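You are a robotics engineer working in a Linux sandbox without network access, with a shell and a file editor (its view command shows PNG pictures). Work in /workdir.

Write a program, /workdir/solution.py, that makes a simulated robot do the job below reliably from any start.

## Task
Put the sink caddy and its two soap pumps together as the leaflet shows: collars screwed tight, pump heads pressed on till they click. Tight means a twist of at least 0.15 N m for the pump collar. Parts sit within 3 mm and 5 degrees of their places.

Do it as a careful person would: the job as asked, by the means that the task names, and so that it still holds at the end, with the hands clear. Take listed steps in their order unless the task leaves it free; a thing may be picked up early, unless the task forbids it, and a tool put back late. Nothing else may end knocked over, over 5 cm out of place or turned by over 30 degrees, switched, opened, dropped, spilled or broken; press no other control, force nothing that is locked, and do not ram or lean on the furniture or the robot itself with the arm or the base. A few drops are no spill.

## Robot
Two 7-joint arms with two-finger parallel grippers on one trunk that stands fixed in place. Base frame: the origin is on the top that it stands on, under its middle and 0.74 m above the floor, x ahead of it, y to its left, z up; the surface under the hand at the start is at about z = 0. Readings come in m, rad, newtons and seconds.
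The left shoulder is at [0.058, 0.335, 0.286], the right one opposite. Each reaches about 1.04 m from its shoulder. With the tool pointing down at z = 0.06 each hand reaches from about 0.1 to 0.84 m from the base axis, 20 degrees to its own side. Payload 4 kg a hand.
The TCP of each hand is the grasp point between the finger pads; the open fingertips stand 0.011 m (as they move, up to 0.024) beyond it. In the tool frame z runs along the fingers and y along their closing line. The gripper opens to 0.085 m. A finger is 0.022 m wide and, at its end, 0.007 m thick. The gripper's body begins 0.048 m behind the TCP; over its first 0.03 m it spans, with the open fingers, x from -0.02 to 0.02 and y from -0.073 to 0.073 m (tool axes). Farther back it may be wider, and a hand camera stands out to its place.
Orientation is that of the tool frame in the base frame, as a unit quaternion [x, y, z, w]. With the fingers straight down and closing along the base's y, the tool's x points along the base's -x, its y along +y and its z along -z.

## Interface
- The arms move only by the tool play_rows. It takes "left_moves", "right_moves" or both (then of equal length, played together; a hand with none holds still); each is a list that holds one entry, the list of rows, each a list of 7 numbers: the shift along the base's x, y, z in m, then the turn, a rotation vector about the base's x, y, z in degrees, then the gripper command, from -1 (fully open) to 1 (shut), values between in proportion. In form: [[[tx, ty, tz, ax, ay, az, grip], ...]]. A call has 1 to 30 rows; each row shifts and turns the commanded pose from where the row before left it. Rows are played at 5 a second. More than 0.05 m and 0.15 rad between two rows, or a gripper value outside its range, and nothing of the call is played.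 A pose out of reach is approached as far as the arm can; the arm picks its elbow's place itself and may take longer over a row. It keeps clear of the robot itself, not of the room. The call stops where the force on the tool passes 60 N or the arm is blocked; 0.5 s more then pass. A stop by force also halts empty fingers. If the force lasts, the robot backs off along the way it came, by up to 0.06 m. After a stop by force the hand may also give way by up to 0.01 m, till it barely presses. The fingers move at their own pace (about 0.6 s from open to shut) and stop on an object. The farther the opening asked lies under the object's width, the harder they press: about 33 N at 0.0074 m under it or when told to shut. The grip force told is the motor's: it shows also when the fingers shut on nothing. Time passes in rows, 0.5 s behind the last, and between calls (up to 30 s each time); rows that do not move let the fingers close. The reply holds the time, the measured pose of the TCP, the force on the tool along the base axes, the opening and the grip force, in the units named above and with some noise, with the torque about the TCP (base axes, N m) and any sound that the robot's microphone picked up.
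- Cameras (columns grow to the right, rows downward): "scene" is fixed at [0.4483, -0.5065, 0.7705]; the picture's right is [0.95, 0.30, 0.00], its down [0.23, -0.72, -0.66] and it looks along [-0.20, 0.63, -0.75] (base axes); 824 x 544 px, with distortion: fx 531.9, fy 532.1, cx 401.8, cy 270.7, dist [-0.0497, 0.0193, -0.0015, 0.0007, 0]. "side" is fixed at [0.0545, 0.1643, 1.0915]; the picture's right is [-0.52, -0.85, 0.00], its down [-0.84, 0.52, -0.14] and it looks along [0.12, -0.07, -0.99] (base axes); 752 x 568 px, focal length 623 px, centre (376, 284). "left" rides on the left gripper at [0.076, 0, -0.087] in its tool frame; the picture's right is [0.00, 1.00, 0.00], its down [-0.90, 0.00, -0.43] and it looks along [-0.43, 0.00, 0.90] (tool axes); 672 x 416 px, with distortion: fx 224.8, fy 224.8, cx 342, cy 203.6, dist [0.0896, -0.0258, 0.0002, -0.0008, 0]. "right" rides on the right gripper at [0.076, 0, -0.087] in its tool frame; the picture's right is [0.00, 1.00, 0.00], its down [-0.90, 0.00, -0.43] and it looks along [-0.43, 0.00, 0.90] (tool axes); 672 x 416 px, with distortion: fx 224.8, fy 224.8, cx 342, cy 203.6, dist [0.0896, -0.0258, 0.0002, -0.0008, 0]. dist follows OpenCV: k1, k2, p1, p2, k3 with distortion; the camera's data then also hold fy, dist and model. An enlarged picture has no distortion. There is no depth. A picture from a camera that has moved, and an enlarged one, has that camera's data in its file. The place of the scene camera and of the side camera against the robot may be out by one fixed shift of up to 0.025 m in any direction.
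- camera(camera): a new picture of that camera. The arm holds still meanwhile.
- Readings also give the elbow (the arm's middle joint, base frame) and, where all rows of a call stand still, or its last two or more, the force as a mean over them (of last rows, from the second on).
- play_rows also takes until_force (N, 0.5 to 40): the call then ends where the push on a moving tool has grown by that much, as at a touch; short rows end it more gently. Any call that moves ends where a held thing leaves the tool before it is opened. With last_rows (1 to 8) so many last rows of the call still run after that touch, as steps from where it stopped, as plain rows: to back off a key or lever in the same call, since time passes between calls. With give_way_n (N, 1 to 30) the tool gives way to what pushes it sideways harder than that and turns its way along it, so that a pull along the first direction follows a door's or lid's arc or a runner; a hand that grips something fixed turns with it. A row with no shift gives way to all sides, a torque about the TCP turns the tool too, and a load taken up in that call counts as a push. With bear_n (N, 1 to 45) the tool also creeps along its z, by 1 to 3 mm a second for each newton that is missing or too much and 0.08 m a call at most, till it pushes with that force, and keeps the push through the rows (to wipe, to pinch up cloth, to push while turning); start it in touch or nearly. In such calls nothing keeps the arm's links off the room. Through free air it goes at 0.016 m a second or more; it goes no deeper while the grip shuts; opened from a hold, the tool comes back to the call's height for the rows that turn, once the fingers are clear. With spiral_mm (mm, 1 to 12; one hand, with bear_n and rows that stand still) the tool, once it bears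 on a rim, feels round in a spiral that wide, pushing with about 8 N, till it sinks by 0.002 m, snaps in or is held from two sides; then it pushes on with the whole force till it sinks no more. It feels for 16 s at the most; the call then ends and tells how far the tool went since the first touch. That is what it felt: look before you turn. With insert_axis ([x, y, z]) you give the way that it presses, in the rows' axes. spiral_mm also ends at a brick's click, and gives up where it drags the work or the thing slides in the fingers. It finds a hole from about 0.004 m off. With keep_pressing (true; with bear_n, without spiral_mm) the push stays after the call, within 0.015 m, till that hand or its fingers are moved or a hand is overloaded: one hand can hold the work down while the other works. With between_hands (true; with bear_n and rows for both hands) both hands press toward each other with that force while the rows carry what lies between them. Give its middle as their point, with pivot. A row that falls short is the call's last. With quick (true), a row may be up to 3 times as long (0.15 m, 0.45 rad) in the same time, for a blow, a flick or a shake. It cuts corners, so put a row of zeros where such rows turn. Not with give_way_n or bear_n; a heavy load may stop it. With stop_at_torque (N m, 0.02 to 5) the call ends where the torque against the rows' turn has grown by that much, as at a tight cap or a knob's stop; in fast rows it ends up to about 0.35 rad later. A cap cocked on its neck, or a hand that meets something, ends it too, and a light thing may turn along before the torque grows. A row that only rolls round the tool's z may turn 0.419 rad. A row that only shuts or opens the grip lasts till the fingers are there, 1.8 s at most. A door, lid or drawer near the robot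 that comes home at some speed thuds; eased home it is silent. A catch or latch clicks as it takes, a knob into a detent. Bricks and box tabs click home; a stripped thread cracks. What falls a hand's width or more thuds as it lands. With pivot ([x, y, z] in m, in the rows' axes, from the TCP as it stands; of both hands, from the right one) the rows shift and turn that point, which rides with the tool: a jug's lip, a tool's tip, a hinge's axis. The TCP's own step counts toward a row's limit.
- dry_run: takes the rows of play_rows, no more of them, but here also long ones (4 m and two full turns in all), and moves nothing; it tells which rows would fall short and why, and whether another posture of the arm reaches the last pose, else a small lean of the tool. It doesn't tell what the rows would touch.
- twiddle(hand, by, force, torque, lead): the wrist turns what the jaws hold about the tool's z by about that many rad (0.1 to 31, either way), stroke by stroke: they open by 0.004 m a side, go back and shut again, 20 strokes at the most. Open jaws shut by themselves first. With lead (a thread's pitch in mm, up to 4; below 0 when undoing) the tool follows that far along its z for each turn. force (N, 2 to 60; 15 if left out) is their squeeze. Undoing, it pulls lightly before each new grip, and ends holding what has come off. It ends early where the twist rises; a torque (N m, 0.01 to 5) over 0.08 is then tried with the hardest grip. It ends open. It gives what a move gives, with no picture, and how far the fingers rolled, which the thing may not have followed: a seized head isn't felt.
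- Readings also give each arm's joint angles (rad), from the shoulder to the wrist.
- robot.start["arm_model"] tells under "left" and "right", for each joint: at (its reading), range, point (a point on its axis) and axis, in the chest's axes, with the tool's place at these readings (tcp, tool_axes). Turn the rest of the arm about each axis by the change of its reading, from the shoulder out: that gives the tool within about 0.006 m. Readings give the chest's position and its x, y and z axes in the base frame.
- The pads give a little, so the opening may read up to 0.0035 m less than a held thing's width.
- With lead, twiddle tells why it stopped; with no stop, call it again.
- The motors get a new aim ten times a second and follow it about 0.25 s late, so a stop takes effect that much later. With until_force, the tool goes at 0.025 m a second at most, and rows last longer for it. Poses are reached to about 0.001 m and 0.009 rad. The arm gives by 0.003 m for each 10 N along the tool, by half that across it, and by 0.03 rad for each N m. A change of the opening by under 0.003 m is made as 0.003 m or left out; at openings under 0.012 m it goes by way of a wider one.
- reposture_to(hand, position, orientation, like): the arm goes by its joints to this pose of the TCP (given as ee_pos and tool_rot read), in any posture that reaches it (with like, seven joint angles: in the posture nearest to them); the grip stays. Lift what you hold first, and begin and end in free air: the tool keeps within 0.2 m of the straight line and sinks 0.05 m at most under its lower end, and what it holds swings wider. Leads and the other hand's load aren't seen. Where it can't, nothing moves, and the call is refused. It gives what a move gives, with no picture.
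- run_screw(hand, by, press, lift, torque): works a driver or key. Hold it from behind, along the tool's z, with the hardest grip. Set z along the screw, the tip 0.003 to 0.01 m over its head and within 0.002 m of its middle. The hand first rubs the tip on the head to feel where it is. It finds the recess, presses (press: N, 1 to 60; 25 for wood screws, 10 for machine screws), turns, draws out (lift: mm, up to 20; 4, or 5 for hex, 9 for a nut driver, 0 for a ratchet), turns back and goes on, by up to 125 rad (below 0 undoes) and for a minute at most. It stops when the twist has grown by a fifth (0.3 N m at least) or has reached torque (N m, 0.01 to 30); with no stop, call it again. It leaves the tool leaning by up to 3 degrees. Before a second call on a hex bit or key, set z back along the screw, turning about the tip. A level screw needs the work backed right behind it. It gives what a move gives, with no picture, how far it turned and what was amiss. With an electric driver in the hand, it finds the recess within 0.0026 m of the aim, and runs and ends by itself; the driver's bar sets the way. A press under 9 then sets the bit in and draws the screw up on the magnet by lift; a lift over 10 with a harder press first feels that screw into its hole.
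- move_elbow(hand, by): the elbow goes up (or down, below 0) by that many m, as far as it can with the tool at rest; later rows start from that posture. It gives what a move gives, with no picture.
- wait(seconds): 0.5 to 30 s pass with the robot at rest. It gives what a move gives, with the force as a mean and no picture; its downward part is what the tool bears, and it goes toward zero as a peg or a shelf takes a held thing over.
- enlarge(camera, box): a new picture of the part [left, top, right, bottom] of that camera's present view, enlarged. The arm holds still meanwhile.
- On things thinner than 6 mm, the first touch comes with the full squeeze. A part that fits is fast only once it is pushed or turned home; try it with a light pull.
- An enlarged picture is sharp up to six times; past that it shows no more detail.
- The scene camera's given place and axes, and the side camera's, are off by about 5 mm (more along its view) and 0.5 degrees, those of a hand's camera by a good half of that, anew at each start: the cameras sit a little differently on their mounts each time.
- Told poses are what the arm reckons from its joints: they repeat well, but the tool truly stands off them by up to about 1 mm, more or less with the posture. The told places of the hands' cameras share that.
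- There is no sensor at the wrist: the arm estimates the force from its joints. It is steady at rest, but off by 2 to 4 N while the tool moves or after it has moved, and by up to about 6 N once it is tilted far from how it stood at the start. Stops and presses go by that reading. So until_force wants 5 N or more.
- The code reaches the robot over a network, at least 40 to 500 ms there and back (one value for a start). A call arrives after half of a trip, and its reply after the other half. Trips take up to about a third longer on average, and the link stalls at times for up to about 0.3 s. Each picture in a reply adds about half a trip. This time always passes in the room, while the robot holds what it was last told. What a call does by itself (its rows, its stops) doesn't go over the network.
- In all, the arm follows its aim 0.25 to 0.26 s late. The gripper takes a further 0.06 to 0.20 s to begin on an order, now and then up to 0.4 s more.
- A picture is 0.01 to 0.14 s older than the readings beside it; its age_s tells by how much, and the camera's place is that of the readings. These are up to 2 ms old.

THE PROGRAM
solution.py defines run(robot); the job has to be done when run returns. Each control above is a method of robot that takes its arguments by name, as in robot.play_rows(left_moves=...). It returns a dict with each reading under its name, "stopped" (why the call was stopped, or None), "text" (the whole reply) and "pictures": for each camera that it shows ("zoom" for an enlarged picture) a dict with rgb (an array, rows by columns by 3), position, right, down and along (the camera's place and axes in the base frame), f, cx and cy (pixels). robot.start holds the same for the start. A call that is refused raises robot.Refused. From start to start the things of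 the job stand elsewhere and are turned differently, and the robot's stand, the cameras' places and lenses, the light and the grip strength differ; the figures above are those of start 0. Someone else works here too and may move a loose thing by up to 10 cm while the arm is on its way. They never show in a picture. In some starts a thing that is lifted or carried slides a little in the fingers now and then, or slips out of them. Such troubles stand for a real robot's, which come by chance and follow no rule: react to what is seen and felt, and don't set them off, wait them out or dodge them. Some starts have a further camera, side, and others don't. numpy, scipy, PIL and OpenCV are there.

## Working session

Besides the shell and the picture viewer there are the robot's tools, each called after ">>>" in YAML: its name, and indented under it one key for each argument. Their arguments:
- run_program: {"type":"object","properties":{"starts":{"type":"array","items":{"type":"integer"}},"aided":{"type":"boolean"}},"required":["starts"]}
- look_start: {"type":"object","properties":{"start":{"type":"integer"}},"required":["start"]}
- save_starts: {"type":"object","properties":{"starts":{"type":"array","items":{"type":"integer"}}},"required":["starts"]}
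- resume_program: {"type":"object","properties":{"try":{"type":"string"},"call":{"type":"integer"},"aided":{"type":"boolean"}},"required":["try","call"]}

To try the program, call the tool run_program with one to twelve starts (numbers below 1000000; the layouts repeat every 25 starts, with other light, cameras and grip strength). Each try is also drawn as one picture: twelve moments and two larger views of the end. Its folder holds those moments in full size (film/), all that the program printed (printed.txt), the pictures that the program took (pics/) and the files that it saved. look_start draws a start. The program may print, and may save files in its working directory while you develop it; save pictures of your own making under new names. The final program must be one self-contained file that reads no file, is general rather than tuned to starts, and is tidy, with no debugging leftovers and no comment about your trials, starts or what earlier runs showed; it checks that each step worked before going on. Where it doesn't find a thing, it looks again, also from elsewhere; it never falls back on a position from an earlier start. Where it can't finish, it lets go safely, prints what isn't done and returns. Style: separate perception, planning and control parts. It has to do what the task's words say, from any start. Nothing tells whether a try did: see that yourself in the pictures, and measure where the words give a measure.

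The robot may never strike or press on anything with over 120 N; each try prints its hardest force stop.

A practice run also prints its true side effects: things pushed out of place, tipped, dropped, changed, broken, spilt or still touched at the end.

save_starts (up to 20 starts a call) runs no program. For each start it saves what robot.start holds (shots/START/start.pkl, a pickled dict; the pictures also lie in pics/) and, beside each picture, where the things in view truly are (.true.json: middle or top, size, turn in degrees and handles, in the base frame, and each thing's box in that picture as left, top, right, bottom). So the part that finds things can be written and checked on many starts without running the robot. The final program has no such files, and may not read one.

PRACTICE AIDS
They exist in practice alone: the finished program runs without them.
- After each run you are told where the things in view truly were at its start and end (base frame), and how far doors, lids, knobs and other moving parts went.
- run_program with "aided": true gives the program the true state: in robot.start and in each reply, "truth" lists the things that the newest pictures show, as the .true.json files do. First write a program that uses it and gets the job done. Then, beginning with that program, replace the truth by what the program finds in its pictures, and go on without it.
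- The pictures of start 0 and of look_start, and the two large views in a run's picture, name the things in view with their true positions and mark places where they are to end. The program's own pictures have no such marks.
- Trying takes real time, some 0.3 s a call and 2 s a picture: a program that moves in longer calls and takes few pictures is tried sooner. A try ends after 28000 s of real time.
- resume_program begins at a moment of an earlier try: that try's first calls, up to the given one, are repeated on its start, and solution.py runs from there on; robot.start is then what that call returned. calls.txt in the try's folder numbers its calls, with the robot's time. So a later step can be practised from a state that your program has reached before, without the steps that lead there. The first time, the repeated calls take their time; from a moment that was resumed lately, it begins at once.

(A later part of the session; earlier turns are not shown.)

```bash
cd /workdir; cat src/45_matching.py
```

```text
# ======================================================================================
# Perception: matching shapes to pictures
# ======================================================================================

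SIGHT_STEPS = np.cumsum(np.geomspace(0.0005, 0.004, 64))


class Outline:
    """The lines of a shape that a camera sees when the shape stands at `pose`, in the shape's own frame.

    `crisp` marks the lines that show in any light: the borders of each colour and the rims of hollows.
    `inward` is the side of each border on which its colour lies, and 0 for the other lines.
    `weights` make crisp points count less where they crowd together in the picture.
    """

    def __init__(self, shape, pose, picture, others=()):
        eye = pose.inverse().apply(picture.camera.p)
        density = picture.pixels_per_metre(pose.apply(shape.middle))
        spacing, names = max(shape.extent / 16, 4 / density), sorted(set(shape.colours))
        lines = [(*line, names.index(colour)) for solid, colour in zip(shape.solids, shape.colours)
                 for line in solid.lines(eye, spacing)]
        lines += [(*line, -1) for hollow in shape.hollows for line in hollow.lines(eye, spacing, hollow=True)]
        table = np.concatenate([np.c_[p, np.broadcast_to([*rest], (len(p), 2)), np.broadcast_to(along, p.shape)]
                                for p, along, *rest in lines])
        table = table[np.unique(table[:, :3].round(5), axis=0, return_index=True)[1]]
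        pixels = picture.project(pose.apply(table[:, :3]))
        in_view = picture.inside(pixels, 3) & ~picture.lookup(picture.hidden, pixels)
        table = table[(table[:, 3] > 0) & in_view]
        rays = table[:, None, :3] + unit(eye - table[:, :3])[:, None] * SIGHT_STEPS[:, None]
        blocked = shape.contains(rays).any(1)
        facing = max(1, np.sum(~blocked))
        for other in others:
            blocked[~blocked] = other.shape.contains((other.pose.inverse() @ pose).apply(rays[~blocked]), 0.001).any(1)
        self.share_in_view = in_view.mean() * np.sum(~blocked) / facing
        self.points, (crispness, colour), self.tangents = table[~blocked, :3], table[~blocked, 3:5].T, table[~blocked, 5:]
        pixels, normals = self.in_picture(pose, picture)
        reach, self.inward = normals * (1.5 + 0.0012 * density), np.zeros(len(pixels))
        for index, name in enumerate(names):
            region = picture.silhouette(shape, pose, [name])
            sides = picture.lookup(region, pixels + reach).astype(int) - picture.lookup(region, pixels - reach)
            self.inward[colour == index] = sides[colour == index]
        self.crisp = (self.inward != 0) | (crispness > 1)
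        apart = spatial.distance.cdist(pixels[self.crisp], pixels[self.crisp]) / (spacing * density)
        weights = 1 / np.exp(-apart ** 2).sum(1)
        self.weights = weights * len(weights) / max(weights.sum(), 1)

    def in_picture(self, pose, picture):
        """Each point's pixel and the normal of its line there."""
        pixels = picture.project(pose.apply(self.points))
        along = unit(picture.project(pose.apply(self.points + 1e-4 * self.tangents)) - pixels)
        return pixels, along[:, ::-1] * [1, -1]


class PadOutline(Outline):
    """The edges of the two finger pads of the open hand, in the tool frame."""

    def __init__(self, shape, pose, picture, others=()):
        ends = np.concatenate([PAD_EDGES, PAD_EDGES * [1, -1, 1]])
        table = np.array([[*(a + share * (b - a)), *unit(b - a)]
                          for a, b in ends for share in stations(np.linalg.norm(b - a), 0.0012)])
        table = table[picture.inside(picture.project(pose.apply(table[:, :3])), 3)]
        self.points, self.tangents = table[:, :3], table[:, 3:]
        self.crisp, self.inward, self.weights = np.ones(len(table), bool), np.zeros(len(table)), 1.0


def clarity_of(across, along, brightness):
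    """How much a change of colour across a line, against that along it, looks like an edge, from 0 to 1."""
    contrast = (across / (1.2 + 0.012 * brightness)) ** 2
    return contrast / (1 + contrast) * across ** 2 / (across ** 2 + 4 * along ** 2 + 1e-6)


@functools.lru_cache(maxsize=3)
def edge_maps(picture, tolerance):
    """For eight directions, how clear an edge lies within so many pixels of each pixel."""
    dx, dy = (cv2.Sobel(picture.smooth, -1, k, 1 - k, scale=1 / 8) for k in (1, 0))
    xx, xy, yy = (cv2.blur((a * b).sum(-1), (2, 2), anchor=(0, 0)) for a, b in ((dx, dx), (dx, dy), (dy, dy)))
    brightness, maps = picture.smooth.mean(-1), []
    for angle in np.arange(8) * math.pi / 8:
        across = np.maximum(xx * math.cos(angle) ** 2 + xy * math.sin(2 * angle) + yy * math.sin(angle) ** 2, 0)
        clarity = clarity_of(np.sqrt(across), np.sqrt(np.maximum(xx + yy - across, 0)), 2 * brightness) * ~picture.hidden
        maps.append(cv2.GaussianBlur(cv2.dilate(clarity, disc(max(1, tolerance - 1))), (0, 0), tolerance / 2))
    return np.pad(np.array(maps)[:, 1:-1, 1:-1], ((0, 0), (1, 1), (1, 1)))


def edges_met(picture, pixels, normals, tolerance):
    """How clear an edge with the given normal lies within so many pixels of each pixel."""
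    bins = np.rint(np.arctan2(normals[:, 1], normals[:, 0]) * 8 / math.pi).astype(int) % 8
    x, y = (np.clip(pixels[..., k] + 0.5, 0, picture.size[k] - 1).astype(int) for k in (0, 1))
    return edge_maps(picture, tolerance)[bins, y, x]


def edge_scores(picture, lines, pose, R, p, tolerance):
    """How well the outline, taken at `pose`, meets edges when it is put at each of the poses (R, p)."""
    normals = lines.in_picture(pose, picture)[1][lines.crisp]
    tolerance = int(np.clip(tolerance * picture.pixels_per_metre(pose.p), 1, 12) + 0.5)
    scores = np.zeros(len(p))
    for rows in np.array_split(np.arange(len(p)), 1 + len(p) // 1500):
        pixels = picture.project(lines.points[lines.crisp] @ R[rows].transpose(0, 2, 1) + p[rows, None])
        scores[rows] = edges_met(picture, pixels, normals, tolerance).sum(1) / (len(normals) + 3)
    return scores


def nearest_edges(picture, pixels, normals, window):
    """How far along each normal the likeliest edge lies, and how clear it is, from 0 to 1."""
    step = max(0.7, window / 10)
    offsets = np.arange(-math.ceil(window / step) - 2, math.ceil(window / step) + 3) * step
    grid = pixels[:, None, None] + normals[:, None, None] * offsets[:, None] \
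        + (normals[:, ::-1] * [1, -1])[:, None, None] * np.linspace(-3, 3, 4)[:, None, None]
    strips = cv2.remap(picture.smooth, grid.reshape(len(pixels), -1, 2).astype(np.float32), None, cv2.INTER_LINEAR,
                       borderMode=cv2.BORDER_REPLICATE).reshape(len(pixels), 4, -1, 3)
    profile = strips.mean(1)
    across = np.linalg.norm(profile[:, 2:] - profile[:, :-2], axis=-1) / (2 * step)
    along = np.linalg.norm(strips[:, 2:].mean(1) - strips[:, :2].mean(1), axis=-1)[:, 1:-1] / 4
    clarity = clarity_of(across, along, profile[:, 1:-1].mean(-1))
    peaks = (across[:, 1:-1] >= across[:, :-2]) & (across[:, 1:-1] > across[:, 2:])
    merit = peaks * (clarity * across ** 0.25)[:, 1:-1] * np.exp(-(offsets[2:-2] / window) ** 2)
    rows, best = np.arange(len(pixels)), merit.argmax(1) + 1
    before, at, after = (across[rows, best + k] for k in (-1, 0, 1))
    between = np.clip((before - after) / np.minimum(2 * (before + after - 2 * at), -1e-6), -0.5, 0.5)
    return offsets[best + 1] + between * step, clarity[rows, best] * (merit.max(1) > 0)


def ripples_within(picture, corners, fine, coarse):
    """How the brightness ripples, between two sizes, within the outline of some corners; None if that is hidden."""
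    density, light = picture.pixels_per_metre(corners.mean(0)), np.log(picture.smooth.mean(-1) + 10)
    inside = grown(picture.covered_by([corners]), -1 - int(0.0012 * density))
    ripples = np.abs(np.subtract(*(cv2.GaussianBlur(light, (0, 0), size * density) for size in (fine, coarse))))
    shown = inside & ~picture.hidden
    return ripples[shown] if shown.sum() > 0.7 * inside.sum() else None


def shows_coils(picture, pose):
    """Whether what has the outline of a spring is one: it ripples all over, and from the side in even stripes."""
    if abs(pose.R[2, 2]) > 0.9:
        ripples = ripples_within(picture, pose.apply(SPRING.hulls[0]), 0.0003, 0.0015)
        return ripples is not None and np.median(ripples) > 0.036
    eye, heights = pose.inverse().apply(picture.camera.p), np.arange(0.003, 0.0226, 0.00025)
    lines = [0.0055 * heading(math.atan2(eye[1], eye[0]) + side) + np.outer(heights, UP) for side in (-0.4, 0, 0.4)]
    light = np.log(picture.lookup(picture.smooth.mean(-1), picture.project(pose.apply(np.array(lines)))) + 10)
    window = np.hanning(len(heights)) / np.hanning(len(heights)).sum()
    waves = np.exp(2j * math.pi * heights[:, None] / np.linspace(0.0022, 0.0027, 6))
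    stripes = np.abs((light - light.mean(1, keepdims=True)) * window @ waves).mean(0).max()
    return stripes > max(0.05, 0.29 * light.std(1).mean())


def cup_is_upright(picture, top):
    """A cup's inside is less smooth than its bottom."""
    ripples = ripples_within(picture, top + Drum(0, 0.001, 0.0215).hull(), 0.0004, 0.0012)
    return None if ripples is None else ripples.mean() > 0.004


def collar_is_upright(picture, top):
    """A collar's top is a flat ring that is brighter than both the rim and, unless it is on a pump, the hole."""
    levels = []
    for radii in ((1, 2, 3), (7.5, 9, 10.5), (14.8, 15.5)):
        pixels = picture.project(top + np.concatenate([Drum(0, 1, r / 1000).ring(COLLAR.turns(), 0) for r in radii]))
        pixels = pixels[picture.lookup(~picture.hidden, pixels)]
        if len(pixels) < 30 or top[2] > 0.1:
            return None
        levels.append(np.median(np.log(picture.lookup(picture.smooth.mean(-1), pixels) + 4)))
    return np.dot(levels, [-1, 1.5, -0.5]) > 0.25


def is_upended(picture, shape, pose):
    """Whether a standing part that has the same outline both ways up is the other way up than this pose has it."""
    test = {CUP: cup_is_upright, COLLAR: collar_is_upright}.get(shape)
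    verdict = test(picture, pose.apply(shape.middle) + shape.middle) if test and abs(pose.R[2, 2]) > 0.9 else None
    return verdict is not None and verdict != (pose.R[2, 2] > 0)


class Belief:
    """Where a part is expected, and how far it may be off: `shift` along and `spin` about the axes of `frame`."""

    def __init__(self, pose, frame, shift, spin):
        self.pose, self.frame, self.spread = pose, frame, np.r_[shift, np.radians(spin)] + 1e-6

    @classmethod
    def resting(cls, shape, pose, slack, lean=0.2, height=0.001):
        """For a part that stands or lies, and whose outline may be off by `slack`."""
        axis = pose.R[:, 2]
        frame = upright(pose.apply(shape.middle), math.atan2(axis[1], axis[0]))
        swing = math.degrees(1.5 * slack / np.linalg.norm((shape.corners - shape.middle) @ pose.R[:2].T, axis=1).max())
        if abs(axis[2]) > 0.9:
            return cls(pose, frame, [slack, slack, height], [lean, lean, swing * bool(shape.repeats)])
        return cls(pose, frame, [slack, slack, height], [4 * (shape is HEAD), 1.5, swing])

    @classmethod
    def loose(cls, shape, pose, slack):
        """For a part that leans on something, and may be off by `slack` in any way."""
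        spin = math.degrees(2 * slack / shape.extent)
        return cls(pose, pose @ Pose(shape.middle), [slack] * 3, [spin, spin, spin * bool(shape.repeats)])

    def moved(self, change):
        """The pose after a change (shift, rotation vector) within the frame."""
        return self.frame @ Pose(change[:3], Rotation.from_rotvec(change[3:]).as_matrix()) @ self.frame.inverse() @ self.pose

    def spread_of_poses(self, shift_step, spin_step):
        """Changes at even steps over all that is likely, with the poses (R, p) that they give."""
        steps = np.repeat([shift_step, spin_step], 3)
        counts = np.floor(2.5 * self.spread / steps + 0.3)
        changes = np.stack(np.meshgrid(*(np.arange(-n, n + 1) for n in counts)), -1).reshape(-1, 6) * steps
        changes = changes[np.sum((changes / self.spread) ** 2, 1) < 9]
        turns, local = Rotation.from_rotvec(changes[:, 3:]).as_matrix(), self.frame.inverse() @ self.pose
        return changes, self.frame.R @ turns @ local.R, self.frame.apply(turns @ local.p + changes[:, :3])


class Match:
    """A shape fitted to the edges in some pictures. `support` is the share of its crisp lines that show,
    with an allowance for a lying spring, whose outline is broken up by its turns."""

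    def __init__(self, shape, belief, pictures, others=(), window=0.002, change=np.zeros(6), outline=Outline):
        self.shape, self.change, self.support, self.swell = shape, np.array(change, float), 0.0, 0.0
        self.pose, self.supports = belief.moved(self.change), {}
        for stage, share in enumerate((1, 0.7, 0.5, 0.35, 0.25, 0.2)):
            if stage % 3 == 0:
                self.views = [(picture, outline(shape, self.pose, picture, others)) for picture in pictures]
                self.views = [(picture, lines) for picture, lines in self.views if len(lines.points) > 8]
            if not self.views:
                return
            self.improve(belief, window * share)
        at_best = 0.7 if shape is SPRING and abs(self.pose.R[2, 2]) < 0.9 else 1.0
        shown = {picture: self.agreement(picture, lines) / at_best for picture, lines in self.views}
        self.supports = {picture: lines.sum() / (len(lines) + 3) for picture, lines in shown.items()}
        self.support = sum(lines.sum() for lines in shown.values()) / (sum(map(len, shown.values())) + 3)

    @property
    def lines(self):
        return self.views[-1][1]

    def improve(self, belief, window):
        """One robust least-squares step; a seventh unknown lets all borders swell or shrink alike."""
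        nudged = [belief.moved(self.change + 1e-5 * axis) for axis in np.eye(6)]
        slopes, misses, weights, scales = [], [], [], []
        for picture, lines in self.views:
            pixels, normals = lines.in_picture(self.pose, picture)
            density = picture.pixels_per_metre(self.pose.apply(lines.points.mean(0)))
            reach, swelling = max(2.0, window * density), -lines.inward * density
            miss, clarity = nearest_edges(picture, pixels + normals * swelling[:, None] * self.swell, normals, reach)
            moves = np.stack([picture.project(pose.apply(lines.points)) - pixels for pose in nudged], 1)
            slopes.append(np.c_[np.sum(moves * normals[:, None], -1) / 1e-5, swelling])
            misses.append(miss)
            weights.append(clarity * np.where(lines.crisp, 1, 0.3) * 25 / len(miss) / (0.3 + reach / 10) ** 2)
            scales.append(np.full(len(miss), reach / 3))
        slopes, misses, weights, scales = map(np.concatenate, (slopes, misses, weights, scales))
        prior, state, step = np.diag(np.r_[belief.spread, 0.0001] ** -2.0), np.r_[self.change, self.swell], np.zeros(7)
        for _ in range(5):
            weighted = slopes.T * (weights / (1 + ((misses - slopes @ step) / scales) ** 2) ** 2)
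            step = np.linalg.solve(weighted @ slopes + prior, weighted @ misses - prior @ state)
        self.change, self.swell = (state + step)[:6], np.clip((state + step)[6], -0.0003, 0.0003)
        self.pose = belief.moved(self.change)

    def agreement(self, picture, lines):
        """How well each crisp point of the outline lies on an edge."""
        pixels, normals = lines.in_picture(self.pose, picture)
        density = picture.pixels_per_metre(self.pose.apply(lines.points.mean(0)))
        tolerance, swelling = 0.8 + 0.0002 * density, -lines.inward * density * self.swell
        miss, clarity = nearest_edges(picture, pixels + normals * swelling[:, None], normals, 2 * tolerance)
        return (clarity * np.exp(-(miss / tolerance) ** 4))[lines.crisp] * lines.weights


def best_match(shape, belief, pictures, others=(), tolerance=0.001, outline=Outline, tries=4):
    """The best fit of the shape among the poses that the belief allows."""
    changes, R, p = belief.spread_of_poses(1.2 * tolerance, 1.5 * tolerance / shape.extent)
    scores = -0.01 * np.sum((changes / belief.spread) ** 2, 1)
    for picture in pictures:
        lines = outline(shape, belief.pose, picture, others)
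        scores += edge_scores(picture, lines, belief.pose, R, p, tolerance) / len(pictures)
    matches = []
    for _ in range(tries):
        best = scores.argmax()
        if matches and scores[best] < 0.75 * top:
            break
        top = top if matches else scores[best]
        matches.append(Match(shape, belief, pictures, others, 1.5 * tolerance, changes[best], outline))
        apart = np.linalg.norm((changes - changes[best]) * np.repeat([1, shape.extent], 3), axis=1)
        scores[apart < 3 * tolerance] = -1
    return max(matches, key=lambda match: match.support - 0.01 * np.sum((match.change / belief.spread) ** 2))
```

```bash
cd /workdir; awk 'length > 120 {print FILENAME": "FNR": "length}' src/*.py | wc -l; awk 'length > 120 {print FILENAME":"FNR": "$0}' src/*.py | cut -c5-; cat tmp/tt2.txt tmp/tt3.txt | grep -v " pick [0-9]*s$" ; cat tmp/tt2.txt tmp/tt3.txt | wc -l
```

```text
44
20_shapes.py:71:         return (self.middle + self.half * np.sign(BALL[np.all(BALL != 0, 1), None]) + self.rounding * BALL).reshape(-1, 3)
20_shapes.py:114:     return [Drum(a[0] / 1000, b[0] / 1000, a[1] / 1000, b[1] / 1000) for a, b in zip(profile, profile[1:]) if b[0] > a[0]]
20_shapes.py:204:                turned((0, 14), (28, 14), (28, 4.65), (30, 4.65)), width=0.033, holds=(0.008,), undersides=(FOOT, SIDE, TOP))
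20_shapes.py:214: STAND = Shape("stand", {"wood": [Block((-0.09, -0.03, 0), (0.09, 0.03, 0.01)), Block((0, -0.022, 0), (0.088, 0.022, 0.076)),
40_pictures.py:133:             "steel": ramp(warmer, -0.04, -0.16) * ramp(warmth, -0.4, -0.2) * ramp(greenness, 0.16, 0.1) * ramp(lighter, -1, -0.6),
40_pictures.py:176:         """The table is the straight strip that best fits the largest patch of its colour; the wall is on its far side."""
40_pictures.py:194:         self.table = (across > rear) & (across <= self.wall[1]) & (np.clip(along, along[self.bare].min(), along[self.bare].max()) == along)
45_matching.py:37:         self.points, (crispness, colour), self.tangents = table[~blocked, :3], table[~blocked, 3:5].T, table[~blocked, 5:]
45_matching.py:82:         clarity = clarity_of(np.sqrt(across), np.sqrt(np.maximum(xx + yy - across, 0)), 2 * brightness) * ~picture.hidden
45_matching.py:197:         return self.frame @ Pose(change[:3], Rotation.from_rotvec(change[3:]).as_matrix()) @ self.frame.inverse() @ self.pose
47_search.py:38:     inside = grown(picture.silhouette(shape, pose) & picture.covered_by([pose.apply(match.lines.points)]), -1) & ~picture.hidden
47_search.py:52:     flesh = {colour: rest.apply(points) for colour, points in sorted(shape.flesh.items(), key=lambda item: item[0] == "wood")}
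47_search.py:56:         spots = spots[scan.picture.lookup(grown(scan.shades[colour] > 0.4, pixels), scan.picture.project(spots + UP * inmost[2]))]
47_search.py:58:     around = np.array([footprint[np.argmax(footprint @ heading(a))] + 0.01 * heading(a) for a in np.arange(12) * math.pi / 6])
47_search.py:106:     return np.any([scan.shades[colour] > 0.4 for colour in set(shape.colours)], 0) & ~grown(theirs, 2) & ~scan.picture.hidden
47_search.py:125:     masked.hidden = picture.hidden | ~wide.lookup(grown(patches, 2), wide.project(picture.on_plane(grid))).reshape(grid.shape[:2])
47_search.py:157:     """The best fit, on the line of sight to a point, of a part that leans on something or lies on top of it; or None."""
50_eyes.py:41:                 solids += [(arm.carried.apply(hull)[:, None] + 0.002 * BALL).reshape(-1, 3) for hull in arm.held.shape.hulls]
50_eyes.py:130:         if not self.worth_a_look(sighting) or Outline(shape, sighting.pose, scan.picture, others).share_in_view < in_view:
50_eyes.py:158:         for sighting in sorted((s for rest in rests for s in sightings(scan, shape, rest, spots)), key=lambda s: -s.score):
50_eyes.py:176:             match = picture and leaning_match(picture, masked_but_for(picture, scan.picture, patches), shape, spot, others)
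50_eyes.py:187:         belief = Belief.resting(part.shape, part.pose, slack, self.LEAN.get(part.shape, 0.2) if part.carrier else 0.2, height)
50_eyes.py:211:             swung = Belief(grip @ Pose(R=turn([0, 1, 0], angle)) @ grip.inverse() @ pose, grip, [0.003, 0.0002, 0.004], [0.2, 4, swing])
60_planning.py:94:     """Where one hand takes or leaves a part: its pose there, how it sits in the hand and across what width, and the way out.
60_planning.py:186:             crowding = 0.03 * near.sum(1) + 0.4 * near[:, :FINGERTIP_BALLS].max(1) + 2 * near[:, FINGERTIP_BALLS:].max(1)
60_planning.py:221:         return sorted((dock for dock in docks if dock.out is UP or self.carries_clear(dock, ignore)), key=lambda d: d.cost)
60_planning.py:283:                 for yaw in [0.0] if abs(rest.R[2, 2]) > 0.99 and shape.repeats in (0, 4) else np.arange(6) * math.pi / 3:
60_planning.py:334:         leans = [np.eye(3), *(turn(heading(k * math.pi / 4), lean) for k in range(8) for lean in (0.15, 0.3, 0.55, 0.8))]
60_planning.py:375:         cost = sum(self.strain(arm, [tool.raised(h) for tool in tools], opening, ignore=(collar,)) for h in (0, 0.04, 0.08))
60_planning.py:379:         return Dock(arm, COLLAR, collar.pose, tools[first].inverse() @ collar.pose, COLLAR.width, 0.025, 3 - merit), count * step
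60_planning.py:472:         cost = self.strain(arm, poses, WIDEST_OPENING, arm.load) + [abs(b - 1.3) - 4 * r + 0.1 * abs(s) for b, r, s in options]
62_leaflet.py:115:                 costs.append(min(self.screwing_cost(planner, arm, pose @ Pose((step.along, 0, 0.109))) for arm in self.arms))
62_leaflet.py:140:         return min(((self.cost(pose), pose) for pose in (self.caddy.pose, self.caddy.pose.spun(math.pi))), key=lambda x: x[0])
62_leaflet.py:143:         """Free poses for the caddy, the more promising first: roomy, well within reach and the table, and not far away."""
62_leaflet.py:147:         reach = np.min([np.abs(np.linalg.norm((room.ground - s)[..., :2], axis=-1) - 0.42) for s in self.world.shoulders], 0)
62_leaflet.py:161:             places = places[np.linalg.norm(places[:, :3] - best[:3], axis=1) + 0.1 * np.abs(wrap(places[:, 3] - best[3], math.pi)) > 0.05]
65_views.py:56:             if index not in self.used and gain > least and off_table[index] < (0.02 if pose.p @ room.wall[0] > 0.1 else 0.15):
70_control.py:108:                 shares = np.interp(np.linspace(0, effort[-1], math.ceil(effort[-1]) + 2)[1:], effort, np.linspace(0, 1, 40))
75_job.py:90:         while self.look_from_elsewhere(ramp(self.survey.distance_from(self.world.parts), 0.28, 0.14), 2, STANDING, least=12):
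75_job.py:95:         """Looks for lost parts in rounds, each with its reach, the looks wanted at each spot and its number of views."""
75_job.py:112:             if spring.shape is step.shape is SPRING and not step.part and math.dist(step.seat.p[:2], spring.pose.p[:2]) < 0.02:
75_job.py:170:             part, (pick, _) = min(((part, self.planner.best_pick(part, step.berth)) for part in parts), key=lambda x: x[1][1])
75_job.py:177:             elif not any(self.clear_around(p) or self.push_clear(p) or self.clear_around(p, anyway=True) for p in parts):
75_job.py:217:         if len(self.world.family(self.caddy)) == 1 and not (self.site and math.dist(self.site.p, self.caddy.pose.p) < 0.01
8:plunger:1 caddy [ 0.108 -0.05 ] STUCK 6s
7
```

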